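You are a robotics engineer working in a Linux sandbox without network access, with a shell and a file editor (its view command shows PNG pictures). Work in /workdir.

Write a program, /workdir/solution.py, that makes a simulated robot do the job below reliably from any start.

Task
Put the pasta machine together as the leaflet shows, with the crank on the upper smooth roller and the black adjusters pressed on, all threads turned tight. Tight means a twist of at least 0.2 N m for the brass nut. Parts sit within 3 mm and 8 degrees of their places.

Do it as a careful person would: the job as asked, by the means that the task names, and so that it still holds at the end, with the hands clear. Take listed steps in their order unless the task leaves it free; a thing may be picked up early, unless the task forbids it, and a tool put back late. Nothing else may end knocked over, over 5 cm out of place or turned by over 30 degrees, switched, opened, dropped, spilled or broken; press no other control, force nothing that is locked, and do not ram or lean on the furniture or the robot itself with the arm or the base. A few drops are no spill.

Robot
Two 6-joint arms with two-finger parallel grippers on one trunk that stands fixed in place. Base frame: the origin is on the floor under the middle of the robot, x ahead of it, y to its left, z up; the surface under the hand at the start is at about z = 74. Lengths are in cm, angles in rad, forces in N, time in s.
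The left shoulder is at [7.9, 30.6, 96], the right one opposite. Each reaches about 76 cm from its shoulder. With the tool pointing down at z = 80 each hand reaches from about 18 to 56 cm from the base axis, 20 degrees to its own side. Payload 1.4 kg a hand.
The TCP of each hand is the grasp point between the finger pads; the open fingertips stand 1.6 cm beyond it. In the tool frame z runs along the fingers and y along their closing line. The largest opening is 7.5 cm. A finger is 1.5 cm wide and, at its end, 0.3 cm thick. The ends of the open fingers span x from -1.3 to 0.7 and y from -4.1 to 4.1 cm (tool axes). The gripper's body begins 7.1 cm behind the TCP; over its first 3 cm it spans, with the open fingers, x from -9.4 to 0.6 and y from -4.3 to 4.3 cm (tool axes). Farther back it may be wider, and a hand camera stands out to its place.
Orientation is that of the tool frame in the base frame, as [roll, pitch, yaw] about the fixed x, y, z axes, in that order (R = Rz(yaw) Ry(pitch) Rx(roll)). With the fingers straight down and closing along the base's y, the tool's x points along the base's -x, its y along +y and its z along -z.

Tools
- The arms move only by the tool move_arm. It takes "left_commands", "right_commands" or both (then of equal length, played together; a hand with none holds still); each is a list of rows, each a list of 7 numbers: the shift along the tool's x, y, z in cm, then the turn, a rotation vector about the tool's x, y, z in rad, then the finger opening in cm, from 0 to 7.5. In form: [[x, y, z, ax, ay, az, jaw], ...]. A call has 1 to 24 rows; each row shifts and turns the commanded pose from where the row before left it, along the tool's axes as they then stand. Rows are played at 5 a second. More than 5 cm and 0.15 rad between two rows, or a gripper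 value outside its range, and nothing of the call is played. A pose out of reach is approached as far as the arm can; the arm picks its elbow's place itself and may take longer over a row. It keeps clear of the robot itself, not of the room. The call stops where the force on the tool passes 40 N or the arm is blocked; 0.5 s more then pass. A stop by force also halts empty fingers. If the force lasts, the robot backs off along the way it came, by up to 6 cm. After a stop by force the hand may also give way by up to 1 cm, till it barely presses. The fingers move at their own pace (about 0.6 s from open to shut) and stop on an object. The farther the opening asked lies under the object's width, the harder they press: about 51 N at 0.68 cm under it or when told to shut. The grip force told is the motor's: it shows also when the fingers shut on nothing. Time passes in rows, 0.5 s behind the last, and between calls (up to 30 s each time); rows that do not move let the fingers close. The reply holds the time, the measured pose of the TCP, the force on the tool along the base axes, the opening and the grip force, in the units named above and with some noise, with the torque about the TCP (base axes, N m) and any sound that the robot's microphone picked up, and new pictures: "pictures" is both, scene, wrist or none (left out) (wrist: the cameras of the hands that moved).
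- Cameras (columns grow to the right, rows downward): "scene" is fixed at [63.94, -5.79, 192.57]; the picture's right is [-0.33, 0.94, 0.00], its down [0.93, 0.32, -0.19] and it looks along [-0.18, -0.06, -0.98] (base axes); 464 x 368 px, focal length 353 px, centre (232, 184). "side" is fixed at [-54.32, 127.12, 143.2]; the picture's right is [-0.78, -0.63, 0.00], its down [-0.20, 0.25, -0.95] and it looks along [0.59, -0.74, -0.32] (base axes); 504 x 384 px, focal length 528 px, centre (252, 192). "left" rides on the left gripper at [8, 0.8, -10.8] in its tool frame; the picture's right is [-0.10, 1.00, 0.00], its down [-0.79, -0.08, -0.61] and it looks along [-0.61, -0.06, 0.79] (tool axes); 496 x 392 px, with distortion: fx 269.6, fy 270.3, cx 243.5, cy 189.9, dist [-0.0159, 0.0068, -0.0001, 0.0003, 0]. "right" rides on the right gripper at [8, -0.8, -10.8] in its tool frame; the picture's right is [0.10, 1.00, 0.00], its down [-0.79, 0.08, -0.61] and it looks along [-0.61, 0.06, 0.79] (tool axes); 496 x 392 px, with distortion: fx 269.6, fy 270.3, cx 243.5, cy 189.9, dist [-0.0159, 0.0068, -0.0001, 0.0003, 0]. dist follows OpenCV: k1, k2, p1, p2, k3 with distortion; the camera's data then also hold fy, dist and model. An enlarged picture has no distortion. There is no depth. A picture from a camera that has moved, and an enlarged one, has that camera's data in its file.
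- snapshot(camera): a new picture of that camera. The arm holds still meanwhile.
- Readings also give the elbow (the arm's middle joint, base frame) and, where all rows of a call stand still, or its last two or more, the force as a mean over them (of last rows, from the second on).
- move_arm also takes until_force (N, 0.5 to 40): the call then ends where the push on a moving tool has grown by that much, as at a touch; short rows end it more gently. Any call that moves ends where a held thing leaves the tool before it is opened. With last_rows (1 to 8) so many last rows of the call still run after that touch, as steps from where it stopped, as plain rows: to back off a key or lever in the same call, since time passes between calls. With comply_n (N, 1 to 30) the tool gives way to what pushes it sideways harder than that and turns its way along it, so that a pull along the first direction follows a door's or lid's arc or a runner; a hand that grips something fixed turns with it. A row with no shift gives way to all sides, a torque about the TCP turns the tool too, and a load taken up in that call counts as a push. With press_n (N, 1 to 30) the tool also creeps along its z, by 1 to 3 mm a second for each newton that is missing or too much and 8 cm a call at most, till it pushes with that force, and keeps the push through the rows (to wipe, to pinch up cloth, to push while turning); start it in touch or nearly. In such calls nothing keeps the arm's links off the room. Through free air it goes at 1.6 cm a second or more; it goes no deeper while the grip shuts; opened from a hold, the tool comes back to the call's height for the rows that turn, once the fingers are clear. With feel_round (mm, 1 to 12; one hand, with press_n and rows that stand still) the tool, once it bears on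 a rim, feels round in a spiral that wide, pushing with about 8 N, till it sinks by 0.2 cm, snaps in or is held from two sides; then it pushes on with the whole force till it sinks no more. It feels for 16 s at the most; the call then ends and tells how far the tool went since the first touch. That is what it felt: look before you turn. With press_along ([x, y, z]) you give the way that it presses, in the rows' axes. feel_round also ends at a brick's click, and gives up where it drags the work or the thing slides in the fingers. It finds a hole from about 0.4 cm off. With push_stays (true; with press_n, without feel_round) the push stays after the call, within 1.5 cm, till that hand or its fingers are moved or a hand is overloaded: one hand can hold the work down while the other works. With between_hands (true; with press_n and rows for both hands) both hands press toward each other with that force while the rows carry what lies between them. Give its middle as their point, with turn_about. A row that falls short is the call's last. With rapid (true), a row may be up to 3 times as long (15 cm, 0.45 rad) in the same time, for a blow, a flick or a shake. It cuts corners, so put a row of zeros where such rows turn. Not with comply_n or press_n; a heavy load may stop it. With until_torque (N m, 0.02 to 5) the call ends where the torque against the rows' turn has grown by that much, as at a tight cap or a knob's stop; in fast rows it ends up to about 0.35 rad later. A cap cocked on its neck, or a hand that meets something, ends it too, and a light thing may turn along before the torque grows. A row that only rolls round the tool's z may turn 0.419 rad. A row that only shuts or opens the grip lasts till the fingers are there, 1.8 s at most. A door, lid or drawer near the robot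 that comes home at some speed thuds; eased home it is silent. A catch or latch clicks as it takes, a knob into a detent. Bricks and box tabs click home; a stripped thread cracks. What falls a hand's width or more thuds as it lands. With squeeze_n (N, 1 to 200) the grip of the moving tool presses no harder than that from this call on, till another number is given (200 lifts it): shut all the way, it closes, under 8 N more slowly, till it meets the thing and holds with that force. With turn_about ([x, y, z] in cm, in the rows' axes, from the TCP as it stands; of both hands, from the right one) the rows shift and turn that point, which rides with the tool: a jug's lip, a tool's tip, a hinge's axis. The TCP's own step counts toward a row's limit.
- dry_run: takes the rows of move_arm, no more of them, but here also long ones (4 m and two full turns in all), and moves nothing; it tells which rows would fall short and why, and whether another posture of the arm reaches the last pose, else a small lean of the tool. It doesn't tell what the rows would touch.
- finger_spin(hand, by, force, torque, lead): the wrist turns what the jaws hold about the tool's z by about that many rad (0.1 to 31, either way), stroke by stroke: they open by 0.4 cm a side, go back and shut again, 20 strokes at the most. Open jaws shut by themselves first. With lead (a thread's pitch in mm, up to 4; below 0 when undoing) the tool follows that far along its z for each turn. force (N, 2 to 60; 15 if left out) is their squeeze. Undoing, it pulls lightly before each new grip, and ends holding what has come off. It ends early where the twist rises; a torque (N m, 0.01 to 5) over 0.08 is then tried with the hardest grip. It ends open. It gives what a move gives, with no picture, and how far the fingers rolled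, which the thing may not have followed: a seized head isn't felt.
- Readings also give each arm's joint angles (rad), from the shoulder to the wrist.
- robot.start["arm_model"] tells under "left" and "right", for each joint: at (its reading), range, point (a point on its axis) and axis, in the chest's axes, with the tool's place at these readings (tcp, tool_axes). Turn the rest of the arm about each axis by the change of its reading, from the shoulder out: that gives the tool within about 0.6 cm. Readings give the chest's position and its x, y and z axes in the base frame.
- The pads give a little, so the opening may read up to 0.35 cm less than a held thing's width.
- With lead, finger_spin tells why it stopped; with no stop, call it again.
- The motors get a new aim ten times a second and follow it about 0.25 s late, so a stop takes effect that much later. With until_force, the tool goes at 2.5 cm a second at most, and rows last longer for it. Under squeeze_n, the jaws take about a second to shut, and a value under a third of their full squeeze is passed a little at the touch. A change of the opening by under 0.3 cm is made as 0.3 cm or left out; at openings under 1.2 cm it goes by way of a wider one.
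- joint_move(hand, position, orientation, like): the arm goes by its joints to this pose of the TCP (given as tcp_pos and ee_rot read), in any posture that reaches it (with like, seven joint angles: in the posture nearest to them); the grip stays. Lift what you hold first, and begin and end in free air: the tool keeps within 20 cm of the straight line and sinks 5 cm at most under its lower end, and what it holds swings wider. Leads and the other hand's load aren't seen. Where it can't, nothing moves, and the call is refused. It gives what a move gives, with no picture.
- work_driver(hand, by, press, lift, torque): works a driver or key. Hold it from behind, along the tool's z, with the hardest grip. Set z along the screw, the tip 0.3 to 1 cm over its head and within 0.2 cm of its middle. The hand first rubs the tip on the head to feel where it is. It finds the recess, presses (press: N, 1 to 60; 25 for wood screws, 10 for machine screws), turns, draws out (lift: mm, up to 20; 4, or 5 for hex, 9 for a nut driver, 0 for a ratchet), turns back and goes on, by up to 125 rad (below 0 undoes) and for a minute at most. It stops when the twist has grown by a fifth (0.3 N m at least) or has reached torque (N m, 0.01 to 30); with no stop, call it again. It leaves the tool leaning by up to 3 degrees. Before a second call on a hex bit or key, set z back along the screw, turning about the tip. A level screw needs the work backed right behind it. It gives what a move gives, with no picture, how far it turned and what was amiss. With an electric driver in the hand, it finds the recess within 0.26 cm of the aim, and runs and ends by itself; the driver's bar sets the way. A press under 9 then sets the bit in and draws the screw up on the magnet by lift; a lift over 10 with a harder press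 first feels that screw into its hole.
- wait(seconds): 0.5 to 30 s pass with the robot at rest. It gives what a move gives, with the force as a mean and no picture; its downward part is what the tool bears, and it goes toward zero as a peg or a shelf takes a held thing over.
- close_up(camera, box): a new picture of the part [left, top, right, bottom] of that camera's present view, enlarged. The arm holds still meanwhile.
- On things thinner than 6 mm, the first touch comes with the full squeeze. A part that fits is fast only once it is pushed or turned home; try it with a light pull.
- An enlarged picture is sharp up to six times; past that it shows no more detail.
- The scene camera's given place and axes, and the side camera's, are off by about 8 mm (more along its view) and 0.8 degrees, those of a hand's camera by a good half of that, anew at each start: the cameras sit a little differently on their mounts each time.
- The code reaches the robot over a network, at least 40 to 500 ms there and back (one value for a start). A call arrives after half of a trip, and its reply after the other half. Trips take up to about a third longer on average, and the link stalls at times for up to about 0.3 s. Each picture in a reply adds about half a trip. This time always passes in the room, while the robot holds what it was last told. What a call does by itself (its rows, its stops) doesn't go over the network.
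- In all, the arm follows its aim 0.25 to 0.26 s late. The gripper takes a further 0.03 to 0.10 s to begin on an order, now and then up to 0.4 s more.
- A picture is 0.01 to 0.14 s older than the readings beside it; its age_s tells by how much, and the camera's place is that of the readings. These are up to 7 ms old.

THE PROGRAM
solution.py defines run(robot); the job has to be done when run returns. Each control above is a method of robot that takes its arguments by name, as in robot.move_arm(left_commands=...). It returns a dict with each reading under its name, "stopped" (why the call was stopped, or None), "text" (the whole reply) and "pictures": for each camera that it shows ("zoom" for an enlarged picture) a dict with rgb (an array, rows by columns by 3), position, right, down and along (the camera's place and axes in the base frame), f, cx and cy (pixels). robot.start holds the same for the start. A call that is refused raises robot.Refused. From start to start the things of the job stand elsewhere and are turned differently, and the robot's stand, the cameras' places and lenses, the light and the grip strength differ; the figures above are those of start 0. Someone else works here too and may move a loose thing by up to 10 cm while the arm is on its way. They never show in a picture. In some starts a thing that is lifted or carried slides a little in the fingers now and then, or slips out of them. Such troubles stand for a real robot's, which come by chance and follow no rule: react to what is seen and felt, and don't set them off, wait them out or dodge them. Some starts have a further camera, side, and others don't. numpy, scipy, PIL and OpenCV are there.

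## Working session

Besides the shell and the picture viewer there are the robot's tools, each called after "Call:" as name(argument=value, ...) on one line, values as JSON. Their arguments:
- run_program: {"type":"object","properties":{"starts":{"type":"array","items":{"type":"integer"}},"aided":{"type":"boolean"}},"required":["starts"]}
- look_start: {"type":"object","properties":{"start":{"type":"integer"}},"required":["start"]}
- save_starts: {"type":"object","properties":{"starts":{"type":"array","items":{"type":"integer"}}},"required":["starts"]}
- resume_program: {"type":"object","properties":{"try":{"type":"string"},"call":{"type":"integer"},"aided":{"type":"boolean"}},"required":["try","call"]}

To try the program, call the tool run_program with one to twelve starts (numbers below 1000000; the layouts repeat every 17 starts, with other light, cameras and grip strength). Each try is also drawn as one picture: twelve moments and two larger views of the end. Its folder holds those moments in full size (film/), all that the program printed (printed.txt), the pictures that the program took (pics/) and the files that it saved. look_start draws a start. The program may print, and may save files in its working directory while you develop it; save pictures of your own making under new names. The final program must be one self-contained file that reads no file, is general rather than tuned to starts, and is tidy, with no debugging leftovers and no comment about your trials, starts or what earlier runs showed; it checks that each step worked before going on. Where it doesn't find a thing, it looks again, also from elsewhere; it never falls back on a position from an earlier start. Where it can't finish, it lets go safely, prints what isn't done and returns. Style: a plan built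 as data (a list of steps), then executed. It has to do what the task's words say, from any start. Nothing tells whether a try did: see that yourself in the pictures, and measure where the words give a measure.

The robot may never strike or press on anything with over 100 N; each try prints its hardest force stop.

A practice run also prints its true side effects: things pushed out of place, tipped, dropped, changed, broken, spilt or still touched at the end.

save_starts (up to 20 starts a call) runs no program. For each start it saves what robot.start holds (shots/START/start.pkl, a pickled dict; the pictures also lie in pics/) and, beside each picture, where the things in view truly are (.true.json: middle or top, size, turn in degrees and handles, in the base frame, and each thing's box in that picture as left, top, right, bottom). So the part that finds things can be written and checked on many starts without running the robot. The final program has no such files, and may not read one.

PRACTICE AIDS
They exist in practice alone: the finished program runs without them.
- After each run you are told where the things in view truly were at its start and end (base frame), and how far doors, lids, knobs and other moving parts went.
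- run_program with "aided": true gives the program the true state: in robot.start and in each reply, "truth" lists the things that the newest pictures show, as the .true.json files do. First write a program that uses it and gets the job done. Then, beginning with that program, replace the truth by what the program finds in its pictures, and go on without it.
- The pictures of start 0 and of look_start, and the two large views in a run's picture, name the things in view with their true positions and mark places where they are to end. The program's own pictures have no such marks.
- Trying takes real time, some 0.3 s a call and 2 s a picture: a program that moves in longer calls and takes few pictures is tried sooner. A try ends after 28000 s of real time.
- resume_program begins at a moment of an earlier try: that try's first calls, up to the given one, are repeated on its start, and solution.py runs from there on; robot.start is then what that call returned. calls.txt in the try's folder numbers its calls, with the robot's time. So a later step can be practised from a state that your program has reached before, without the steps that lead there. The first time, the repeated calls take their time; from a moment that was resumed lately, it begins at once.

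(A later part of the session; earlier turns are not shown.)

```bash
cd /workdir; cat src/l_plan.py src/d_parts.py
```

```text
# ---------------------------------------------------------------- choosing hands, grips and places to regrip

STAND_OFF, RELEASE = 4.5, 0.6


class Station:
    """A place of a part, the way by which it comes or leaves, and what each hand's grips cost there.

    With a holder, the only grip is the one that this arm has on the part."""

    def __init__(self, world, thing, T, way=(0, 0, 2.5), final=False, watched=False, most_lean=math.pi, holder=None, fee=0.0):
        kind = thing.kind
        self.world, self.thing, self.way, self.final, self.watched, self.fee = world, thing, np.array(way, float), final, watched, fee
        self.grips = [Grip(inv(holder.grasp), holder.width, holder.gripped.slack, 0.0, holder.gripped.poor, None)] if holder else kind.grips
        self.poses = T @ kind.twins[::max(1, len(kind.twins) // 36)]
        self.tools = self.poses[:, None] @ np.array([g.T for g in self.grips])
        flat = self.tools.reshape(-1, 4, 4)
        lean = np.arccos(np.clip(-flat[:, :3, 2] @ unit(way), -1, 1))
        self.openings = np.array([g.width + (RELEASE if final else g.slack) for g in self.grips])
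        openings = np.tile(self.openings, len(self.poses))
        self.costs = np.full((2, len(flat)), np.inf)
        for h, arm in enumerate(world.arms.values()):
            chosen, margin = np.flatnonzero((flat[:, 2, 2] < 0.1) & (lean < most_lean) & (holder in (None, arm))), np.inf
            chosen = chosen[arm.lowest(flat[chosen], openings[chosen]) > world.level + 0.05]
            if watched:
                chosen = chosen[world.shows_machine(arm, flat[chosen] + pose(way) - np.eye(4))]
            for stage in (np.eye(4), shift(z=-STAND_OFF), None):
                tools = flat[chosen] + pose(way) - np.eye(4) if stage is None else flat[chosen] @ stage
                q, here, _ = arm.kin.solve(tools)
                margin = np.minimum(margin, here)
                good = margin > 0.02
                chosen, margin, q = chosen[good], margin[good], q[good]
            stretch = np.maximum(0, 1.15 - q[:, 2]) ** 2 * (40 if final else 10)
            grazing = np.maximum(0, 0.42 - flat[chosen, 2, :3] @ unit(arm.mount[:3, 3])) ** 2 * 20 * kind.shape.radius * watched
            self.costs[h, chosen] = 0.35 / (margin + 0.02) + 0.6 * (q[:, 4] - QUARTER) ** 2 + 0.6 * lean[chosen] ** 2 + stretch + grazing
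            for tool in [tool for hand, tool in world.letdowns if hand is arm]:
                unlike = np.linalg.norm(flat[:, :3, 3] - tool[:3, 3], axis=1) / 2 + np.linalg.norm(flat[:, :3, :3] - tool[:3, :3], axis=(1, 2))
                self.costs[h] += 8 * np.exp(-unlike ** 2)
        self.costs = self.costs.reshape(2, *self.tools.shape[:2]) + [np.inf if final and g.poor else 0 for g in self.grips]
        self.checked = np.zeros(self.costs.shape, bool)

    @property
    def best(self):
        """The cost of each hand and grip, with the part in its handiest turn."""
        return self.costs.min(1).ravel()

    def check(self, solids, entries):
        """Adds the price of tight room, or rules out what would touch something, for (hand, twin, grip) entries."""
        for h, opening in {(h, self.openings[g]) for h, _, g in entries}:
            t, g = np.array([(t, g) for hand, t, g in entries if hand == h and self.openings[g] == opening]).T
            tools, arm = self.tools[t, g], self.world.arms[HANDS[h]]
            room = clearance(self.world, arm, tools, opening, solids)
            free = np.flatnonzero(room > 0.03)
            for share in (0.25, 0.6, 1.0) * bool(len(free)):
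                backed, lifted = tools[free] @ shift(z=-share * STAND_OFF), tools[free] + pose(share * self.way) - np.eye(4)
                room[free] = np.minimum.reduce([room[free], clearance(self.world, arm, backed, opening, solids),
                                                clearance(self.world, arm, lifted, opening - RELEASE, solids)])
            self.costs[h, t, g] += np.where(room > 0.03, 0.6 / (np.maximum(room, 0) + 0.1), np.inf)
            self.checked[h, t, g] = True

    def confirm(self, solids, column):
        """Checks one hand and grip; tells whether its cost stands."""
        h, g = divmod(column, len(self.grips))
        t = self.costs[h, :, g].argmin()
        if self.checked[h, t, g]:
            above = lambda T: moved(T, self.way)
            if self.watched and not self.world.sees_machine(self.world.arms[HANDS[h]], above(self.tools[t, g]), self.thing.shape,
                                                            above(self.poses[t]), self.grips[g].width):
                self.costs[h, t, g] = np.inf
            return bool(np.isfinite(self.costs[h, t, g]))
        open_ones = np.argwhere(np.isfinite(self.costs) & ~self.checked)
        order = np.argsort(self.costs[tuple(open_ones.T)] - 100 * ((open_ones[:, 0] == h) & (open_ones[:, 2] == g)))
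        self.check(solids, open_ones[order[:40]].tolist())
        return False

    def is_open(self, solids):
        """Whether any grip works here."""
        while np.isfinite(self.best.min()):
            if self.confirm(solids, self.best.argmin()):
                return True
        return False

    def choice(self, column):
        """The arm, the part's pose and the grip."""
        h, g = divmod(column, len(self.grips))
        return self.world.arms[HANDS[h]], self.poses[self.costs[h, :, g].argmin()], self.grips[g]


class Floor(Chart):
    """For each point of the table, how far it is from all that stands there and from the table's edge."""

    def __init__(self, world, placed, reserved=()):
        free = np.zeros(self.SIZE, np.uint8)
        self.paint(free, world.outline, 1)
        for points in [apply(T, hull) for shape, T in placed for hull in shape.hulls] + list(reserved):
            self.paint(free, points, 0)
        self.free = ndimage.distance_transform_edt(free) * self.CELL

    def room(self, points):
        return self.read(self.free, points)


def free_spots(world, thing, spared=(), **options):
    """Stations on free patches of the table, in each way of resting and in many headings."""
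    floor = Floor(world, world.placed([thing]), spared)
    grid = np.array([(x, y, 0) for x in np.arange(23, 60, 1.5) for y in np.arange(-48, 48.1, 1.5)])
    areas = np.digitize(grid[:, 1], (-25, -10, 0, 10, 25)) + 6 * (grid[:, 0] > 42)
    reach = np.min([np.linalg.norm(grid[:, :2] - arm.kin.root[:2], axis=1) for arm in world.arms.values()], 0)
    brink = 0.12 * np.maximum(0, 9 + 0.6 * thing.shape.radius - world.inland(grid)) ** 2
    spots = []
    usual = [rest for k, rest in enumerate(thing.kind.rests) if not (k and rest.fee)]
    for rest in usual if thing.kind.rest_of(thing.T) in usual else thing.kind.rests:
        for yaw in np.arange(max(1, round(rest.turns / DEG / 30))) * 30 * DEG:
            T = turn(EZ, yaw) @ rest.down
            T = moved(T, (*-apply(T, thing.shape.centre)[:2], world.level))
            room = floor.room(grid[:, None] + apply(T, thing.shape.outline)).min(1)
            fees = np.where(room > 1.6, 4 / np.minimum(room + 1e-3, 6) + 0.03 * np.abs(reach - 38) + brink, np.inf)
            for area in range(12):
                k = np.where(areas == area, fees, np.inf).argmin()
                if areas[k] == area and np.isfinite(fees[k]):
                    spots.append(Station(world, thing, moved(T, grid[k]), fee=fees[k] + rest.fee, **options))
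    return spots


def cheapest_chain(start, spots, goals, solids, hop=5.0):
    """Hops (from, column, to) that take a part from the start to a goal, by way of spots on the table if need be."""
    prices = np.tile([g.cost for g in start.grips], 2)
    stations = spots + goals
    table = np.array([s.best for s in stations])
    fees = np.array([s.fee for s in stations]) + hop
    for _ in range(400):
        leave, trail, best = (start.best + prices)[None], [], (np.inf, None)
        for _ in range(4 if spots else 1):
            origin, cheapest = leave.argmin(0), leave.min(0)
            arrive = table + cheapest + fees[:, None]
            trail.append((origin, arrive.argmin(1)))
            total = arrive.min(1)
            k = len(spots) + total[len(spots):].argmin()
            if total[k] < best[0]:
                best = (total[k], k, len(trail))
            leave = total[:len(spots), None] + table[:len(spots)] + prices
        if best[1] is None:
            return None
        chain, k = [], best[1]
        for depth in reversed(range(best[2])):
            column = trail[depth][1][k]
            before = trail[depth][0][column]
            chain.insert(0, (stations[before] if depth else start, column, stations[k]))
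            k = before
        sure = [s.confirm(solids, column) for a, column, b in chain for s in (a, b)]
        if all(sure):
            return chain
        for _, _, s in chain:
            table[stations.index(s)] = s.best
    return None


def plan_move(world, thing, goals, spared=()):
    """The hops for a loose thing; goals of None stands for any free spot."""
    solids = world.obstacles([thing])
    start = Station(world, thing, thing.T)
    if not start.is_open(solids):
        return None
    if goals is None:
        return cheapest_chain(start, [], free_spots(world, thing, world.reserved() + list(spared)), solids)
    return cheapest_chain(start, [], goals, solids) or cheapest_chain(start, free_spots(world, thing), goals, solids)


def handiest(stations, solids):
    """The part's pose at the cheapest open one of these stations, or None."""
    while stations:
        station = min(stations, key=lambda s: s.best.min() + s.fee)
        if not np.isfinite(station.best.min()):
            break
        if station.confirm(solids, station.best.argmin()):
            return station.choice(station.best.argmin())[1]
    return None


def blocker_of(world, thing):
    """A part that keeps the hands from this one, or None."""
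    near = sorted((t for t in world.loose() if t is not thing and t.kind.grips and t.shifts < 3), key=lambda t: np.linalg.norm(t.centre - thing.centre))
    is_open = lambda t, gone: Station(world, t, t.T).is_open(world.obstacles([t, *gone]))
    for count in (1, 2, 3):
        for group in itertools.combinations(near[:5], count):
            if is_open(thing, group):
                return next((t for t in group if is_open(t, ())), None)
    return None
# ---------------------------------------------------------------- the parts of the kit

def base_shape(plate=1.2, ease=0.08, rod=8.3, rod_r=0.39, rod_top=13.2, gauge=1.03, ridge=1.82, half=0.24, length=6.0,
               outer=-13.2, end_y=6.16, end_a=-13.46, end_b=-9.76, label_x=4.5, label_a=-7.14, label_b=-5.34):
    """Origin on the table midway between the rods; x toward the crank, y toward the smooth rollers."""
    s = Shape(0.3).box((-14 + ease, 10.4 - ease), (-7.5 + ease, 7.5 - ease), (ease, plate - ease), sides=False, soft=True)
    s.prism(2, [(-label_x, label_a), (label_x, label_a), (label_x, label_b), (-label_x, label_b)], plate, plate, (False, True), False)
    rails = [((outer - half, outer + half), (-length, length))]
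    for side in (-1, 1):
        s.rod(2, (side * rod, 0), plate, rod_top, rod_r, (False, False)).hole(2, (side * rod, 0), rod_top, rod_r - 0.08)
        rails.append(((end_a, end_b), (side * end_y - half, side * end_y + half)))
        rails += [((side * rod + off - half, side * rod + off + half), (-length, length)) for off in (-gauge, gauge)]
    for x, y in rails:
        s.box(x, y, (plate, ridge), caps=(False, True), sides=False)
    return s.tint(STEEL, (-11.5, -6, -2, 2, 6), (-4, 0, 6.5), plate).finish()


def frame_shape(thick=0.7, wide=6.6, tall=9.6, slot=3.5, gapw=0.65, floor=3.7, pin=5.7, pin_r=0.3, pin_top=10.2, bore=0.44):
    """Origin at the middle of the lower edge; x across the plate."""
    outline = [(-wide, 0), (wide, 0), (wide, tall)]
    for y in (slot, -slot):
        outline += [(y + gapw, tall), (y + gapw, floor), (y - gapw, floor), (y - gapw, tall)]
    s = Shape(0.2).prism(0, outline + [(-wide, tall)], -thick, thick).hole(2, (0, 0), tall, bore)
    s.block((-thick, thick), (-wide, wide), (0, floor)).block((-thick, thick), (gapw - slot, slot - gapw), (0, tall))
    for side in (-1, 1):
        s.block((-thick, thick), (side * (slot + gapw), side * wide), (0, tall))
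        s.rod(2, (0, side * pin), tall, pin_top, pin_r, (False, True))
    return s.tint(RED, 0, (-5, -1.8, 1.8, 5), (3, 6, 9)).finish()


def roller_shape(ribbed, body=7.5, radius=1.25, bevel=0.2, axle=0.58, tip=11.2, gear_a=-10.08, gear_b=-9.25, gear_r=1.3):
    """Origin at the middle of the drum; x toward the plain end."""
    s = Shape(0.2).rod(0, (0, 0), -body, body, radius, bevel=bevel)
    s.rod(0, (0, 0), body, tip, axle, (False, True)).rod(0, (0, 0), gear_b, -body, axle, (False, False))
    s.rod(0, (0, 0), gear_a, gear_b, gear_r, (False, False), False).hole(0, (0, 0), gear_a, axle - 0.04, -1)
    for level, sign in ((gear_a + 0.08, -1), (gear_b, 1)):
        s.circle(0, (0, 0), level, gear_r - 0.1, (0, sign), (1, 0.5 * sign), soft=True)
    s.tint(BRASS if ribbed else STEEL, (-6, -3.6, -1.2, 1.2, 3.6, 6), (-0.4, 0.4)).tint(STEEL, (-8.3, 8.5, 10))
    return s.tint(BLACK, -9.7, (-0.7, 0, 0.7), (-0.5, 0.5)).finish()


def block_shape(long=1.2, inner=0.73, waist=0.6, wide=0.94, tall=1.91, under=1.0, foot=0.71):
    """Origin under the middle; x across the frame that it straddles."""
    half = [(long, -wide), (long, wide), (inner, wide), (inner, waist)]
    half += [(-x, y) for x, y in half[:1:-1]]
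    outline = half + [(-x, -y) for x, y in half]
    s = Shape(0.08).prism(2, outline, under, tall, (False, True), False)
    s.box((-foot, foot), (-waist, waist), (0, under), caps=(True, False)).block((-long, long), (-waist, waist), (under, tall))
    for side in (-1, 1):
        x = sorted((side * inner, side * long))
        s.box(x, (-wide, wide), (under, tall), caps=(False, False))
        s.line((side * long, -wide, under), (side * long, wide, under), side * EX, -EZ)
    return s.tint(WHITE, (-0.8, 0, 0.8), (-0.3, 0.3), tall).finish()


def with_pin(s):
    """Adds the top bar's pin for the adjuster."""
    return s.rod(2, (0, 3.5), 1.18, 2.17, 0.33, (False, True))


def bar_shape(wide=0.785, long=6.58, low=0.02, thick=1.18, bore=0.43, eye=5.7, eye_r=0.35):
    """Origin under the middle hole; the adjuster's pin stands toward +y."""
    s = with_pin(Shape(0.12).box((-wide, wide), (-long, long), (low, thick)))
    for y, radius in ((-eye, eye_r), (0, bore), (eye, eye_r)):
        s.hole(2, (0, y), thick, radius).hole(2, (0, y), 0, radius, -1)
    return s.tint(STEEL, (-0.3, 0.3), (-4.6, -3, -1.3, 1.3, 2.5, 4.6), 0.9).finish()


def nut_shape(neck=0.8, neck_r=0.8, radius=1.22, tall=1.9, bore=0.42):
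    s = Shape(0.08).rod(2, (0, 0), 0, neck, neck_r, (True, False)).rod(2, (0, 0), neck, tall, radius)
    return s.hole(2, (0, 0), tall, bore).hole(2, (0, 0), 0, bore, -1).tint(BRASS, (-0.6, 0.6), (-0.6, 0.6), 1.5).finish()


def guard_shape(deep=1.6, wide=5.8, tall=9.0, wall=0.3, grip_a=-1.32, grip_b=-0.38, grip_y=2.5, top=10.8):
    """Origin under the middle; open toward +x."""
    s = Shape(0.2).prism(2, [(-deep, -wide), (deep, -wide), (deep, wide), (-deep, wide)], 0, tall, (False, True))
    s.line((-deep, -wide, 0), (-deep, wide, 0), -EX, -EX)
    s.block((-deep, wall - deep), (-wide, wide), (0, tall)).block((-deep, deep), (-wide, wide), (tall - wall, tall))
    for side in (-1, 1):
        s.block((-deep, deep), (side * (wide - wall), side * wide), (0, tall))
        s.line((-deep, side * wide, 0), (deep, side * wide, 0), side * EY, side * EY)
    return s.box((grip_a, grip_b), (-grip_y, grip_y), (tall, top)).tint(RED, -1.4, (-5, 0, 5), (2, 5)).tint(RED, (-1, 1), (-5, 0, 5), 8.8).finish()


def adjuster_shape(stem=2.0, stem_r=0.75, radius=1.15, tall=3.4):
    """Origin at the mouth of the socket; z toward the knob."""
    s = Shape(0.08).rod(2, (0, 0), 0, stem, stem_r, (True, False)).rod(2, (0, 0), stem, tall, radius)
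    return s.tint(BLACK, 0, 0, (0.4, 1.2)).tint(BLACK, (-0.5, 0.5), (-0.5, 0.5), 2.8).finish()


def crank_shape(hub=3.2, hub_r=0.95, bore=0.65, seam=2.1, arm=2.7, arm_w=0.6, throw=5.5, over=6.25, grip_r=1.0, end=8.0):
    """Origin at the mouth of the socket; x along the axle, the arm toward -z."""
    s = Shape(0.12).rod(0, (0, 0), 0, hub, hub_r).hole(0, (0, 0), 0, bore, -1).circle(0, (0, 0), seam, hub_r, (1, 0))
    s.box((arm, hub), (-arm_w, arm_w), (-over, -0.8))
    s.tint(STEEL, (0.6, 1.6, 2.6)).tint(STEEL, 2.95, 0, (-2, -4)).tint(WOOD, (4, 5.5, 7), 0, -throw)
    return s.rod(0, (0, -throw), hub, end, grip_r, bevel=0.2).finish()


def roller_rack_shape(inner=7.7, outer=9.05, long=11.25, floor=0.6, wall=2.0, lug=3.0):
    s = Shape(0.3).block((-inner, inner), (-long, long), (0, floor))
    for side in (-1, 1):
        x = sorted((side * inner, side * outer))
        s.box(x, (-long, long), (0, wall), sides=False, soft=True).line((-inner, side * long, floor), (inner, side * long, floor), EZ, side * EY)
        for y in (-9.75, -3.25, 3.25, 9.75):
            s.block(x, (y - 1.4, y - 0.65), (wall, lug)).block(x, (y + 0.65, y + 1.4), (wall, lug))
    return s.tint(WOOD, (-8.4, -4, 4, 8.4), (-6.5, 0, 6.5), 1).finish()


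def frame_rack_shape(wide=6.5, long=6.25, floor=0.8, rib=1.6):
    s = Shape(0.3).box((-wide, wide), (-long, long), (0, floor), sides=False, soft=True)
    for x in (-4.55, -2.45, 2.45, 4.55):
        s.block((x - 0.25, x + 0.25), (-long, long), (floor, rib))
    return s.tint(WOOD, (-5.7, -1, 1, 5.7), (-5, 0, 5), floor).finish()


def bar_rack_shape(wide=5.0, inner=3.6, outer=4.8, tall=1.2, web=0.8, web_top=0.6):
    s = Shape(0.2).box((-web, web), (-inner, inner), (0, web_top), caps=(False, True), sides=False)
    s.box((-wide, wide), (-outer, -inner), (0, tall)).box((-wide, wide), (inner, outer), (0, tall))
    return s.tint(WOOD, (-4, -2, 0, 2, 4), (-4.2, 4.2), 1).tint(WOOD, 0, (-2, 0, 2), 0.5).finish()
```

```bash
cd /workdir; cat src/m_handle.py src/n_job.py src/o_run.py
```

```text
# ---------------------------------------------------------------- picking up and putting down

def look_at_held(world, arm, grasps=None, freedom=1.0, view=None):
    """Finds how the held thing sits in the fingers, searching more widely if it has slid."""
    view = view or world.close_up(arm, apply(arm.tool @ arm.grasp, arm.held.shape.corners), 1.5)
    poses, fits = [arm.tool @ grasp for grasp in grasps or [arm.grasp]], []
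    for scale in (freedom, 3.0):
        cov = spread(scale * np.array([0.25, 0.1, 0.25]), scale * np.array([2.0, 4.0, 2.0]), arm.tool)
        fits.append(world.sight_held(arm, view, poses, cov, arm.tool[:3, 3]))
        if fits[0].support > 0.62:
            break
    best = fits[-1] if fits[-1].support > fits[0].support + 0.06 else fits[0]
    if best.support > 0.35:
        arm.hold = inv(view.T) @ best.T
    return best.support


def confirm_thing(world, arm, thing):
    """Places a loose thing anew by a hand's camera, or else strikes it out."""
    if not world.sight_thing(arm, thing):
        world.forget(thing)
        world.refuted.append((thing.kind, thing.sighted_at))
        raise Trouble(f"the {thing.kind.name} is not where it was")


def arm_beside(world, point):
    """The arm on whose side a point lies, with the other one out of its way."""
    return use(world, min(world.arms.values(), key=lambda arm: np.linalg.norm(arm.kin.root - point)))


def search_closely(world, kind):
    """Looks for a missing part with the hands' cameras: in and round the machine, where one fell, and then all over the table."""
    patch = np.array([(x, y, 1.0) for x in np.linspace(-7, 7, 6) for y in np.linspace(-7, 7, 6)])
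    places = [apply(world.machine, (x, 0, 1.2)) for x in (0, 0, -13, 13)] + world.drops.get(kind, [])[-1:]
    for place in places + [(x, y, world.level) for y in (-40, -20, 0, 20, 40) for x in (38, 58)]:
        points = patch + place
        if world.on_table(points.mean(0)):
            arm = arm_beside(world, points.mean(0))
            look_from_elsewhere(world, arm, points[world.obstacles().distance(points) > 0.3])
            if world.scan(arm, kind, points.mean(0)):
                return


def close_fingers(arm, width):
    jaws = [width + 0.25, width - 0.2, 0.0, 0.0] if width > 1.2 else [0.0, 0.0]
    arm.jaw = 0.0
    arm.play([[0, 0, 0, 0, 0, 0, min(jaw, WIDEST)] for jaw in jaws])


def pick(world, arm, thing, T, grip):
    """Takes a loose thing; gives False, with the hand still empty, if another grip is due.

    A grip that comes to nothing stays on the list of letdowns, which makes it dearer from then on."""
    kind, planned = thing.kind, T @ grip.T
    world.letdowns.append((arm, planned))
    try:
        travel(world, arm, planned @ shift(z=-STAND_OFF), grip.width + grip.slack, rest=2)
    except NoWay:
        return False
    confirm_thing(world, arm, thing)
    T = kind.twin_nearest(thing.T, T)
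    tool = T @ grip.T
    distance, angle = gap(tool, planned)
    room = clearance(world, arm, tool, grip.width + grip.slack, world.obstacles([thing]))[0]
    trace("pick", arm.hand, kind.name, "off %.2f %.1f room %.2f margin %.2f" % (distance, angle / DEG, room, arm.kin.margin(tool)[0]))
    if distance > 1.5 or angle > 12 * DEG:
        world.letdowns.pop()
        return False
    if arm.kin.margin(tool)[0] < 0 or room < -0.1:
        return False
    arm.reach(tool @ shift(z=-2.2), 0.25)
    arm.reach(tool, 0.2, tries=2)
    slip = inv(arm.tool) @ tool
    slip = pose(slip[:3, 3] * (1, 0, 1), rot(rotvec(slip) * EY))
    close_fingers(arm, grip.width)
    if arm.width < max(0.25, 0.6 * grip.width - 0.2) or arm.width > grip.width + 1.2:
        let_go(world, arm, grip.width + grip.slack + 0.5)
        raise Trouble(f"the fingers missed the {kind.name}")
    world.letdowns.pop()
    grasps = [slip @ inv(grip.settled), slip @ inv(grip.T)]
    arm.held, arm.hold, arm.load, arm.gripped = thing, inv(arm.mount) @ grasps[0], kind.weight, grip
    arm.glide(moved(arm.tool, (0, 0, 2.8)), 0.9, rest=2)
    check_hold(world, arm)
    if look_at_held(world, arm, grasps[:1 + grip.poor]) < 0.4:
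        trace("POOR VIEW OF HELD")
    return True


class Slipped(Trouble):
    """A part has left the fingers."""


def lose(world, arm):
    """Notes that the held thing has fallen; gives its name."""
    thing, arm.held, arm.load = arm.held, None, 0.0
    trace("LOST", thing.kind.name, apply(arm.tool @ arm.grasp, thing.shape.centre))
    world.forget(thing)
    world.fallen.add(thing.kind)
    world.drops.setdefault(thing.kind, []).append((*arm.tool[:2, 3], world.level))
    return thing.kind.name


def check_hold(world, arm):
    if arm.held and arm.width < 0.25:
        raise Slipped(f"the {lose(world, arm)} slipped out of the fingers")


def let_go(world, arm, opening):
    """Takes the strain off the arm, opens the fingers and draws them straight back."""
    arm.relax()
    arm.held, arm.load = None, 0.0
    arm.grip(opening)
    arm.glide(arm.tool @ shift(z=-STAND_OFF), 1.2, free=False)


def put_down(world, arm, T):
    """Stands the held thing on the table, at T or a twin of it."""
    thing = arm.held
    tools = T @ thing.kind.twins @ inv(arm.grasp)
    room = np.minimum(arm.kin.margin(tools), 0.3) - 0.1 * np.arccos(-tools[:, 2, 2].clip(-1, 1))
    tool = thing.kind.twin_nearest(T, T) @ inv(arm.grasp) if arm.kin.margin(T @ inv(arm.grasp))[0] > 0.02 else tools[room.argmax()]
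    travel(world, arm, moved(tool, (0, 0, 2.5)))
    check_hold(world, arm)
    look_at_held(world, arm, freedom=0.5)
    tool = thing.kind.twin_nearest(T, tool @ arm.grasp) @ inv(arm.grasp)
    arm.glide(moved(tool, (0, 0, 0.5)), 1.0)
    arm.load = 0.0
    arm.glide(moved(tool, (0, 0, -0.45)), 0.35, free=False, rest=2)
    landed = arm.tool @ arm.grasp
    trace("put", thing.kind.name, landed[:3, 3] - T[:3, 3])
    thing.T, thing.cov = moved(landed, (0, 0, world.level - apply(landed, thing.shape.corners)[:, 2].min())), spread((0.2, 0.2, 0.1), 2)
    thing.fell, thing.score = False, 1.0
    let_go(world, arm, arm.width + max(1.0, arm.gripped.slack))


def put_away(world, arm):
    """Stands the held thing on any free spot, or else back where it was taken from."""
    for spared in (world.reserved(), ()):
        T = handiest(free_spots(world, arm.held, spared, holder=arm), world.obstacles())
        if T is not None:
            break
    put_down(world, use(world, arm), arm.held.T if T is None else T)


def use(world, arm):
    """Gets the other arm out of the way."""
    park(world, arm.partner)
    return arm


def set_aside(world, thing, spared=()):
    """Moves a loose part to a free spot within easy reach, after any that are in the way."""
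    thing.shifts += 1
    for _ in range(6):
        chain = plan_move(world, thing, None, spared)
        if chain is None:
            make_room(world, [thing])
            continue
        start, column, spot = chain[0]
        arm, T, grip = start.choice(column)
        if pick(world, use(world, arm), thing, T, grip):
            return put_down(world, arm, spot.choice(column)[1])
    raise Trouble(f"no grip works for the {thing.kind.name}")


def make_room(world, things):
    """Takes away a part that keeps the hands from one of these; a doubtful one is first looked at from close by."""
    for thing in things:
        if not thing.examined and (thing.fell or thing.score < 0.75):
            thing.examined, arm = True, arm_beside(world, thing.centre)
            look_from_elsewhere(world, arm, apply(thing.T, thing.shape.outline), [thing])
            return confirm_thing(world, arm, thing)
        blocker = blocker_of(world, thing)
        if blocker:
            return set_aside(world, blocker, [thing.centre + [(x, y, 0) for x in (-16, 8) for y in (-12, 12)]])
    raise Trouble(f"no hand can get at the {things[0].kind.name}")
# ---------------------------------------------------------------- getting the table ready

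def look_over_table(world):
    """Surveys the table, and again with the arms parked otherwise while parts are missing."""
    unseen = clear_the_view(world, False)
    world.survey()
    for _ in range(2):
        if world.unfound() and unseen.any():
            unseen &= clear_the_view(world, unseen)
            world.survey()


def learn_arms(world, looks=6):
    for arm in world.arms.values():
        calibrate(world, arm, looks)


def swept_by(world, T):
    """The patch of table over which the base slides to this pose."""
    plate = BASE.shape.hulls[0]
    return np.vstack([apply(between(world.machine, T, s), plate) for s in (0, 0.5, 1)])


def in_the_way(world, T, things):
    patch = cv2.convexHull(swept_by(world, T)[:, :2].astype(np.float32))
    depth = lambda t: max(cv2.pointPolygonTest(patch, p[:2].tolist(), True) for p in apply(t.T, t.shape.outline))
    return [t for t in things if depth(t) > -1.6]


def rod_reach(world, T):
    """How far the farther rod is from the shoulder on its side."""
    rods = apply(T, [(-ROD, 0, 0), (ROD, 0, 0)])[:, :2]
    return max(np.linalg.norm(rods - arm.kin.root[:2], axis=1).min() for arm in world.arms.values())


def choose_berth(world):
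    """A place for the base where a hand can stand straight over each rod, with little in the way."""
    racks, parts = [t for t in world.loose() if not t.kind.grips], [t for t in world.loose() if t.kind.grips]
    floor = Floor(world, [(t.shape, t.T) for t in racks])
    facing = math.copysign(QUARTER, heading(world.machine))
    places = [pose((x, y, world.level), rot(EZ * (facing + a * DEG))) for x in range(37, 47, 2) for y in np.arange(-9, 10, 1.5) for a in (-12, -6, 0, 6, 12)]

    def price(T):
        room = floor.room(apply(T, BASE.shape.outline)).min()
        return (20 * len(in_the_way(world, T, racks)) + len(in_the_way(world, T, parts)) + 6 / (room + 0.1)
                + 0.6 * max(0, rod_reach(world, T) - 41) + 0.4 * max(0, 14 - world.inland(T[:3, 3])[0]) + 0.05 * abs(wrap(heading(T) - facing)) / DEG)

    return min((T for T in places if rod_reach(world, T) < 44.5), key=price)


def slide_base(world):
    """Takes the base by its two rods and slides it to its berth."""
    base = Thing(Sighting(BASE, world.machine, None, 1.0))
    ends = [Station(world, base, T, way=(0, 0, 0.1)) for T in (world.machine, world.berth)]
    obstacles = [world.obstacles(), Solids([(BASE.shape, world.berth)])]
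    holds = {}
    for h, arm in enumerate(world.arms.values()):
        own = np.array([apply(world.machine, g.T[:3, 3])[1] * arm.kin.side < world.machine[1, 3] * arm.kin.side for g in BASE.grips])
        for end, solids in zip(ends, obstacles):
            end.check(solids, [(h, 0, g) for g in np.flatnonzero(own & np.isfinite(end.costs[h, 0]))])
        costs = np.where(own, ends[0].costs[h, 0] + ends[1].costs[h, 0], np.inf)
        if not np.isfinite(costs.min()):
            raise Trouble(f"the {arm.hand} hand cannot get at the base")
        holds[arm] = BASE.grips[costs.argmin()].T
    for arm, hold in holds.items():
        travel(world, arm, world.machine @ hold @ shift(z=-STAND_OFF), 3.5, rest=2)
        look_at_machine(world, arm)
        arm.reach(world.machine @ hold, 0.3, tries=2)
    for arm in holds:
        close_fingers(arm, 0.8)
        if arm.width < 0.3:
            raise Trouble(f"the {arm.hand} hand missed its rod")
    rods = {arm: apply(inv(arm.tool), apply(world.machine @ hold, (0, 0, 0))) for arm, hold in holds.items()}
    holds = {arm: inv(world.machine) @ arm.tool for arm in holds}
    now, pull = world.machine, dict.fromkeys(holds, 0.0)
    for _ in range(4):
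        count = math.ceil(gap(now, world.berth)[0] / 0.7 + 12 * gap(now, world.berth)[1]) + 2
        rows = {}
        for arm, hold in holds.items():
            path = arm.kin.solve(np.array([between(now, world.berth, (k + 1) / count) @ hold for k in range(count)]))[0]
            pull[arm] += 2.5
            way = (world.berth @ hold - now @ hold)[:3, 3]
            rows[arm] = arm.rows(arm.aims(path, pull[arm] * way / max(1.0, np.linalg.norm(way)))[0])
        play_together(rows)
        now = pose_from_pair([apply(hold, rods[arm]) for arm, hold in holds.items()], [apply(arm.tool, rods[arm]) for arm in holds], world.level)
        trace("slide", now[:3, 3], heading(now) / DEG, [arm.reply[arm.hand + "_wrist_force"] for arm in holds])
        if gap(now, world.berth)[0] < 0.8 and gap(now, world.berth)[1] < 3 * DEG:
            break
    world.calibration.machine = now
    world.calibration.loosen(0.6, 2)
    for arm in holds:
        arm.relax()
    for arm in holds:
        let_go(world, arm, 3.5)
    world.berth = None


def pose_from_pair(own, found, level):
    """The pose on the table that takes two points of a body to where they were found."""
    angle = lambda pair: math.atan2(*(pair[1] - pair[0])[1::-1])
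    R = rot(EZ * (angle(found) - angle(own)))
    return pose((*(np.mean(found, 0) - R @ np.mean(own, 0))[:2], level), R)


def bring_base_near(world):
    for _ in range(3):
        if rod_reach(world, world.machine) < 45:
            return
        world.berth = choose_berth(world)
        trace("berth", world.berth[:3, 3], heading(world.berth) / DEG)
        for thing in in_the_way(world, world.berth, [t for t in world.loose() if t.kind.grips]):
            set_aside(world, thing)
        checkpoint(world, "cleared")
        slide_base(world)
        look_over_table(world)
        learn_arms(world, 2)
    raise Trouble("the base does not come within reach")


def gather(world):
    """Fetches forward the parts that the growing machine would cut off from the hands."""
    for thing in [t for t in world.loose() if t.kind.grips and t.kind is not FRAME and t.score > 0.6]:
        last = max(k for k, seat in enumerate(SEATS) if seat.kind is thing.kind)
        gone = {seat.kind for seat in SEATS[:last]} - {thing.kind}
        built = [(seat.kind.shape, world.machine @ seat.T) for seat in SEATS[:last]]
        is_open = lambda more: Station(world, thing, thing.T).is_open(world.obstacles([thing] + [t for t in world.loose() if t.kind in gone], more))
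        if not is_open(built) and is_open([]):
            set_aside(world, thing)
# ---------------------------------------------------------------- the plan

class Step:
    def __init__(self, goal, action, seat=None):
        self.goal, self.action, self.seat = goal, action, seat

    def take(self, world):
        self.action(world, *([self.seat] if self.seat else []))


def make_plan():
    fastenings = {NUT: ("tighten", tighten), ADJUSTER: ("press home", press_home), CRANK: ("settle", settle_crank)}
    plan = [Step("find the parts", look_over_table),
            Step("learn the errors of the arms", learn_arms),
            Step("bring the base within reach", bring_base_near),
            Step("gather the far parts", gather)]
    for seat in SEATS:
        plan.append(Step(f"fit {seat.name}", install, seat))
        if seat.kind in fastenings:
            verb, action = fastenings[seat.kind]
            plan.append(Step(f"{verb} {seat.name}", action, seat))
    return plan + [Step("draw the hands back", draw_back)]


def draw_back(world):
    for arm in world.arms.values():
        park(world, arm)


def get_clear(world):
    """Takes the strain off the arms, and empty fingers away from whatever they touch."""
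    reply = world.robot.wait(seconds=0.5)
    for arm in world.arms.values():
        arm.note(reply)
        if arm.held and arm.width < 0.25:
            lose(world, arm)
        room = clearance(world, arm, arm.tool, arm.width, world.obstacles())[0]
        if not arm.held and room < 0.5:
            let_go(world, arm, max(arm.jaw, arm.width + RELEASE))
        elif arm.adrift and room < 2:
            arm.glide(moved(arm.tool, (0, 0, 3)), 0.9, free=False)


def give_up(world, left):
    """Puts down what the hands hold, draws them back and says what is not done."""
    try:
        get_clear(world)
        for arm in world.arms.values():
            if arm.held:
                put_away(world, arm)
        draw_back(world)
    except Exception as trouble:
        print(f"while letting go: {trouble}")
    print("not done: " + "; ".join(step.goal for step in left))


def recover(world, setbacks):
    """Gets ready for another try: at first with a held part still in hand, later from fresh looks at table and machine."""
    get_clear(world)
    holders = [arm for arm in world.arms.values() if arm.held]
    if not holders or setbacks > 1:
        for arm in holders:
            put_away(world, arm)
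        look_over_table(world)
    if setbacks > 1:
        for hand in HANDS:
            world.calibration.unsettle(hand)
        learn_arms(world, 2)


MOST_SETBACKS = 8


def run(robot):
    world, plan = World(robot), make_plan()
    carry_out(world, plan, set())


def carry_out(world, plan, done):
    setbacks, upset = dict.fromkeys(plan, 0), False
    while left := [step for step in plan if step not in done or step.seat not in (None, *world.filled)]:
        step = left[0]
        done -= set(left)
        if setbacks[step] == MOST_SETBACKS:
            return give_up(world, left)
        try:
            if upset:
                recover(world, setbacks[step])
                upset = False
                continue
            trace("STEP", step.goal)
            step.take(world)
            done.add(step)
            checkpoint(world, [plan.index(s) for s in done])
        except Exception as trouble:
            print(f"{step.goal}: {trouble}")
            trace("TROUBLE", trouble, "" if isinstance(trouble, Trouble) else traceback.format_exc())
            setbacks[step] += 1
            upset = True
    print("the pasta machine is put together")
```

```bash
cd /workdir; cat src/m_thread.py src/m_tpress.py; cat /tmp/pa.txt | tail -5
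```

```text
# ---------------------------------------------------------------- turning the nuts

PITCH, STROKE = 0.125, 3.3
NUT_GRIP = next(g for g in NUT.grips if g.T[2, 2] < -0.999)


class Screwing:
    """A hand over a nut that sits on its thread; angles count clockwise from above."""

    OPEN, LIGHT, TIGHT = 3.7, 2.1, 0.3

    def __init__(self, world, arm, nut, height):
        self.world, self.arm, self.nut, self.height, self.free = world, arm, nut, height, []
        angles, span = np.arange(0, 4 * math.pi, 0.05), round(STROKE / 0.05) + 1
        margins = arm.kin.margin(np.array([self.tool(angle) for angle in angles]))
        least = [margins[k:k + span].min() for k in range(len(angles) // 2)]
        self.first, self.margin = angles[np.argmax(least)], max(least)
        self.last = self.first + STROKE

    def tool(self, angle):
        return self.world.machine @ self.nut.seat @ shift(z=self.height) @ turn(EZ, -angle) @ NUT_GRIP.T

    @property
    def angle(self):
        middle = self.first + STROKE / 2
        return middle + wrap(-heading(inv(self.world.machine @ self.nut.seat) @ self.arm.tool @ inv(NUT_GRIP.T)) - middle)

    @property
    def twist(self):
        return self.arm.reply[self.arm.hand + "_moment"][2]

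    def swing(self, start, end, **options):
        count = max(2, math.ceil(abs(end - start) / 0.144))
        tools = np.array([self.tool(angle) for angle in np.linspace(start, end, count + 1)[1:]])
        if not self.arm.follow(list(self.arm.kin.solve(tools)[0]), **options):
            raise Trouble("the hand was stopped at a nut")

    def drive(self, start, end):
        self.height = max(0.0, self.height - PITCH * (end - start) / (2 * math.pi))
        self.swing(start, end, free=False, force=(0, 0, -1.5))
        trace("  drive %.2f h %.2f" % (end, self.height), self.twist, "%.3f" % (self.arm.aim - self.arm.read)[5], self.arm.reply[self.arm.hand + "_wrist_force"], self.arm.reply[self.arm.hand + "_finger_force"], self.arm.width,
              self.world.machine[:3, :3].T @ self.arm.miss(self.tool(end)))

    def regrip(self, angle, opening, look=True):
        """Opens the fingers, turns them back, measures the nut's height and closes them again."""
        arm = self.arm
        if arm.jaw != self.OPEN:
            arm.grip(self.OPEN)
            if np.linalg.norm(arm.miss(self.tool(self.angle))) > 0.35:
                arm.reach(self.tool(self.angle), 0.25, tries=2)
            self.swing(self.angle, angle)
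        if look or gap(arm.tool, self.tool(angle))[0] > 0.5 or abs(self.angle - angle) > 0.06:
            if not self.world.sight_machine(arm, self.world.close_up(arm, apply(self.world.machine @ self.nut.seat, (0, 0, -2)), 8.0)):
                confirm_machine(self.world, arm)
            height, support = measure(self.world, arm, self.nut, EZ, [self.height])
            self.height = max(0.0, height) if support > 0.45 else self.height
        if np.linalg.norm(arm.miss(self.tool(angle))) > 0.15:
            arm.reach(self.tool(angle), 0.15, tries=2)
        if np.linalg.norm(arm.miss(self.tool(angle))) > 0.5:
            raise Trouble("the hand does not settle over the nut")
        arm.grip(opening)
        if not 1.6 < arm.width < 2.9:
            raise Trouble("the fingers do not find the nut")

    def run_down(self):
        """Turns the nut with a light grip till it meets the bar; gives the twist that the free nut takes."""
        for count in range(24):
            self.regrip(self.first, self.LIGHT, count % 3 == 0 or self.height < 0.25)
            angles = np.linspace(self.first, self.last, 2 if self.height > 0.17 else 8)
            for start, end in zip(angles, angles[1:]):
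                self.drive(start, end)
                if self.height < 0.1 and self.twist > np.median(self.free or [0.05]) + 0.11:
                    return
                self.free.append(self.twist)
        raise Trouble("a nut does not run down its thread")

    def tighten(self):
        """Runs the nut down and turns it on with the hardest grip; gives the twist that it then takes beyond friction."""
        self.run_down()
        angle, free = self.first + 1.0, np.median(self.free or [0.05])
        self.arm.relax()
        self.regrip(angle, 0.0)
        for _ in range(8):
            self.drive(angle, angle + 0.12)
            angle += 0.12
            if self.twist > free + self.TIGHT:
                break
        trace("tight", self.twist, free)
        return self.twist - free


def tighten(world, seat):
    """Screws a nut that sits on its rod down to the bar and tight."""
    nut = world.filled[seat]
    arms = sorted(world.arms.values(), key=lambda arm: np.linalg.norm(arm.tool[:3, 3] - apply(world.machine, seat.T[:3, 3])) > 10)
    options = [Screwing(world, arm, nut, seat.rest) for arm in arms]
    screwing = options[0] if options[0].margin > 0.1 else max(options, key=lambda option: option.margin)
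    if screwing.margin < 0:
        raise Trouble(f"no hand can turn {seat.name}")
    arm = use(world, screwing.arm)
    travel(world, arm, screwing.tool(screwing.first) @ shift(z=-3.0), Screwing.OPEN, rest=2)
    confirm_machine(world, arm)
    screwing.height = max(0.0, height_in(world, arm, seat, (seat.rest, 0.0, *seat.gates)))
    if gap(arm.tool, screwing.tool(screwing.first))[0] > 5:
        travel(world, arm, screwing.tool(screwing.first) @ shift(z=-3.0), rest=2)
    arm.reach(screwing.tool(screwing.first), 0.15, tries=2)
    twist = screwing.tighten()
    let_go(world, arm, Screwing.OPEN)
    world.calibration.loosen(0.3, 1.5)
    confirm_machine(world, arm)
    if height_in(world, arm, seat, (0.0, seat.rest)) > 0.25 or twist < 0.24:
        raise Trouble(f"{seat.name} is not tight")
# ---------------------------------------------------------------- pressing push fits home

TIP = np.array([0, 0, 1.6])


def press(arm, tool, way, point, forces):
    """Pushes harder step by step at a pose in touch, till something snaps home; tells whether it did."""
    for force in forces:
        if "snap" in arm.heard or not arm.glide(tool, free=False, force=force * way, point=point, rest=2):
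            break
        trace("  press", force, arm.reply[arm.hand + "_wrist_force"], arm.miss(tool, point))
    return "snap" in arm.heard


def pushing_pose(world, arms, point, way):
    """The arm and the tool pose with which shut fingertips push on a point with least give in the joints."""
    square = Rotation.align_vectors([way], [EZ])[0].as_matrix()
    leans = [np.eye(3)] + [rot(rot(EZ * a * DEG) @ EX * lean * DEG) for lean in (14, 28, 42) for a in range(0, 360, 30)]
    tools = np.array([pose(point, square @ lean @ rot(EZ * a * DEG)) @ shift(*-TIP) for lean in leans for a in range(0, 360, 20)])
    solids, options = world.obstacles(), []
    for arm in arms:
        q, margin, _ = arm.kin.solve(tools)
        margin = np.minimum(margin, arm.kin.margin(tools - pose(STAND_OFF * way) + np.eye(4)))
        chosen = np.flatnonzero(margin > 0.08)
        if len(chosen):
            room = np.minimum(*(clearance(world, arm, tools[chosen] - pose(back * way) + np.eye(4), 0.0, solids) for back in (1.2, STAND_OFF)))
            for k in chosen[room > 0.7]:
                give = arm.torque_for(q[k], 20 * way, TIP) / STIFFNESS
                pressed = q[k] + 1.5 * give
                free = min(margin[k], (pressed - arm.kin.limits[:, 0]).min(), (arm.kin.limits[:, 1] - pressed).min(), pressed[2] - 0.5)
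                if free > 0.03:
                    options.append((30 * np.linalg.norm(give) + 0.35 / free + 3 * (1 - tools[k, :3, 2] @ way), k, arm.hand, give))
    if not options:
        raise Trouble("no hand can get behind the part to push it")
    _, k, hand, give = min(options)
    trace("push pose", hand, tools[k][:3, :3].round(2).tolist(), "give", give, "q", world.arms[hand].kin.solve(tools[k])[0][0])
    return world.arms[hand], tools[k]


def push_in(world, seat, depth, forces):
    """Pushes a seated part along its way in with shut fingertips, this far out from its seat; gives the arm."""
    point, way = seat.T[:3, 3] + depth * seat.out, -seat.out
    arm, tool = pushing_pose(world, world.arms.values(), apply(world.machine, point), world.machine[:3, :3] @ way)
    own = inv(world.machine) @ tool
    travel(world, use(world, arm), world.machine @ moved(own, -STAND_OFF * way), 0.0, rest=2)
    confirm_machine(world, arm)
    arm.reach(world.machine @ moved(own, -0.8 * way), 0.15, TIP)
    tool, way, arm.heard = world.machine @ moved(own, 0.2 * way), world.machine[:3, :3] @ way, ""
    arm.glide(tool, 0.4, free=False)
    world.filled[seat].snapped = press(arm, tool, way, TIP, forces)
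    arm.relax()
    arm.glide(moved(arm.tool, -STAND_OFF * way), 1.2, free=False)
    world.calibration.loosen(0.3, 1.0)
    return arm


def press_home(world, seat):
    """Presses an adjuster on till it snaps."""
    if not world.filled[seat].snapped:
        arm = push_in(world, seat, 3.4, (8, 16, 22, 26, 30, 34, 38))
        if height_in(world, arm, seat, (0.0, *seat.gates)) > 0.25 or not world.filled[seat].snapped:
            raise Trouble(f"{seat.name} does not snap home")


def settle_crank(world, seat):
    """Looks whether the crank has stayed home while it swung down, and else pushes it on."""
    arm = nearest_arm(world, seat)
    for _ in range(3):
        height = height_in(world, arm, seat, (0.0, 0.6, 1.2))
        if height < 0.15:
            return
        arm = push_in(world, seat, 3.2 + max(0.0, height - 0.5), (4, 8))
    raise Trouble(f"{seat.name} does not stay on its axle")
0 blR0~ blL11~ blL0~ berth[39.0, -2.0] | R33 R42 L22 L11 roL42p~ roR0 L10 R33 L42 L11 R50 R22 R33 R0 FAIL(no brass nut is in sight []) guL56~ guL22 adR43~ adL0 adR31~ adR30~ adR0 R22 44s
1 crL11~ blL11~ blL11~ blR33~ adR0~ berth[37.0, 8.0] | R33 R56 L10 L10 L33 L41 L11 L22 R33 R11 L33 FAIL(no hand can get at the top bar [[68, -6]]) nuR0~ nuL0 nuR33~ nuR0 guL50~ guL22 adR26~ adL0 adR0~ adR45~ adR0 crL42p~ crR33 46s
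2 crL0~ blL11~ blR22~ berth[39.0, 2.0] | R33 R50 L22 L11 L11 L0 L11 L33 R33 R42 L22 R0 nuL42~ nuL0 R0 guL33~ guL22 adR29~ adL0 adR44~ adR0 crL22~ crR22 38s
3 crR11~ blR0~ blL0~ berth[39.0, -3.0] | R33 R42 L22 L11 L34 L11 L11 R11 L11 L33 R22 R22 R0 nuR22~ nuR0 guL56~ guL11 adR29~ adL0 adR46~ adR0 R22 22s
4 crR11~ blL22~ berth[37.0, 6.0] | R33 R56 L11 L15 roL43~ roL0 roL28p~ roL22 L22 R0 L11 L22 R22 baR0p~ baR11 L0 R0 guL56~ guL22 adR12~ adL45~ adL0 adR32~ adR30~ adR0 R22 95s
```

```bash
cd /workdir/dev; cat t_plan.py; cat t_taps2.py | head -40; python3 t_taps2.py guard 047 046 044 2>&1 | cut -c1-260 | tail -20
```

```text
from lib import *
import os
import lib; lib.trace=lambda *a: None
cv2.setNumThreads(1)
class Fake:
    def __init__(s): s.start=start(0)
found=pickle.load(open('data/found.pkl','rb'))
EDGE=[-69,-50,-57,-51,-53,-64,-53,-64,-54,-55,-53.5,-64,-49.5,-58,-58.5,-55,-55]
def true_world(L):
    w=World(Fake()); K={k.name:k for k in KIT}; e=EDGE[L]; w.outline=np.array([(24,e),(24,e+121),(85,e+121),(85,e)],np.float32)
    for a in w.arms.values(): a.read=a.kin.solve(parking_poses(a)[0])[0][0]
    add=lambda k,T: w.things.append(Thing(Sighting(k,T,spread(.1,1),1)))
    for t in truth(L):
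        n=t['name']
        if 'base' in n: w.calibration.machine=true_pose(t); w.has_machine=True
        elif 'crank' in n: add(CRANK,pz(*t['centre'],t['yaw'])@shift(-4,-2.75,0)@turn(EX,QUARTER))
        elif 'nut' not in n:
            T=true_pose(t)
            if 'bar' in n: T=pz(*t['centre'],t['yaw'])@shift(z=-1.1)
            add(K[n],T)
    for n,T,_ in found[L+17]:
        if 'rack' in n or n in('adjuster','brass nut'): add(K[n],moved(T,(0,0,74-apply(T,K[n].shape.corners)[:,2].min())))
    for t in w.things: t.T=moved(t.T,(float(os.environ.get("DX",0)),0,0)); t.examined=True
    w.calibration.machine=moved(w.machine,(float(os.environ.get("DX",0)),0,0))
    return w
def sim(L):
    w=true_world(L); t0=time.time(); out=['%d'%L]; hand={}
    def pick_(world,arm,thing,T,grip):
        hand['t']=thing; out.append('%s%s%.0f%s'%(thing.kind.name.split()[-1][:2],arm.hand[0].upper(),math.degrees(math.acos(-(T@grip.T)[2,2])),'p'*grip.poor)); return True
    def put_(world,arm,T): hand['t'].T=T; out[-1]+='~'
    lib.pick=pick_; lib.put_down=put_; lib.use=lambda w,a:a; lib.look_over_table=lambda w:None; lib.search_closely=lambda *a:None
    def slide(w): w.calibration.machine=w.berth; out.append('berth%s'%w.berth[:2,3].round().tolist()); w.berth=None
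    lib.slide_base=slide; lib.learn_arms=lambda *a:None
    try:
        bring_base_near(w); gather(w); out.append('|')
        for s in SEATS[:int(os.environ.get("N",99))]:
            try: arm,T=fetch(w,s); hand['t'].seat=inv(w.machine)@T; out[-1]=out[-1][2:] if not out[-2].endswith('~') else out[-1]
            except Trouble as e:
                out.append('FAIL(%s %s)'%(e,[t.centre[:2].round().astype(int).tolist() for t in w.loose(s.kind)]))
                if w.loose(s.kind): w.loose(s.kind)[0].seat=s.T
    except Trouble as e: out.append('FAIL(%s)'%e)
    print(' '.join(out),'%.0fs'%(time.time()-t0),flush=True)
if __name__=='__main__':
    for L in sys.argv[1:]: sim(int(L))
import sys,glob,re,numpy as np
kind=sys.argv[1]
for run in sorted(sum((glob.glob('../runs/'+a+'*') for a in sys.argv[2:]),[])):
    cur=None; out=[]
    for l in open(run+'/log.txt'):
        w=l.split()
        if len(w)<4 or not re.match(r'c\d',w[0]): continue
        if w[3]=='STEP': cur=None; goal=' '.join(w[4:])
        if w[3]=='approach' and kind in goal.split(' at ')[0]: cur=[run[-11:],w[0],goal[-9:],[],'']; out.append(cur)
        if cur and w[3]=='move':
            p=[float(x) for x in l.split('->')[1].split(']')[0].strip(' [').split()]
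            if w[4].startswith('['): cur[3].append(p)
        if cur and w[3]=='TROUBLE': cur[4]=' '.join(w[-3:])
    for c in out:
        if len(c[3])>5: print(*c[:3],' '.join('%.0f%s'%(p[2],'*'*int(np.hypot(*p[:2])>.8)) for p in c[3]),c[4])
044_start69 c846 ear guard 9 1 0 1 1 1 1 1 1 1 1 1 1 1 1* 10* 9 1 1 1 1 1 1 1 1 1 1 1 1 1 1* 1 1 1 1 not go in
047_start80 c959 ear guard 9 0 0 1 1 1* 9 1* 9* 9* 9 1 1* 9 1 1* 9* 9 1* 9* 9 1 1* 9 1 1 1 1 1* 9* 9 1* 9* 9 1* 9 1* 9* 9* 9 1* 9* 9 9 1* 9* 9 1* 10* 10 1* 10 1* 10* 10 1* 9* 9* 10 1* not go in
047_start86 c1248 ear guard 10 0 0 1 1 1 1 1 1 1 1 1 1* 9 1* 9* 9 1 1* 9* 9 1 1* 9* 9 1 1 1 1 1* 9* 10 1 0 1 1* 9* 9 10 1 1 1 1* 11* 9 1 not go in
```

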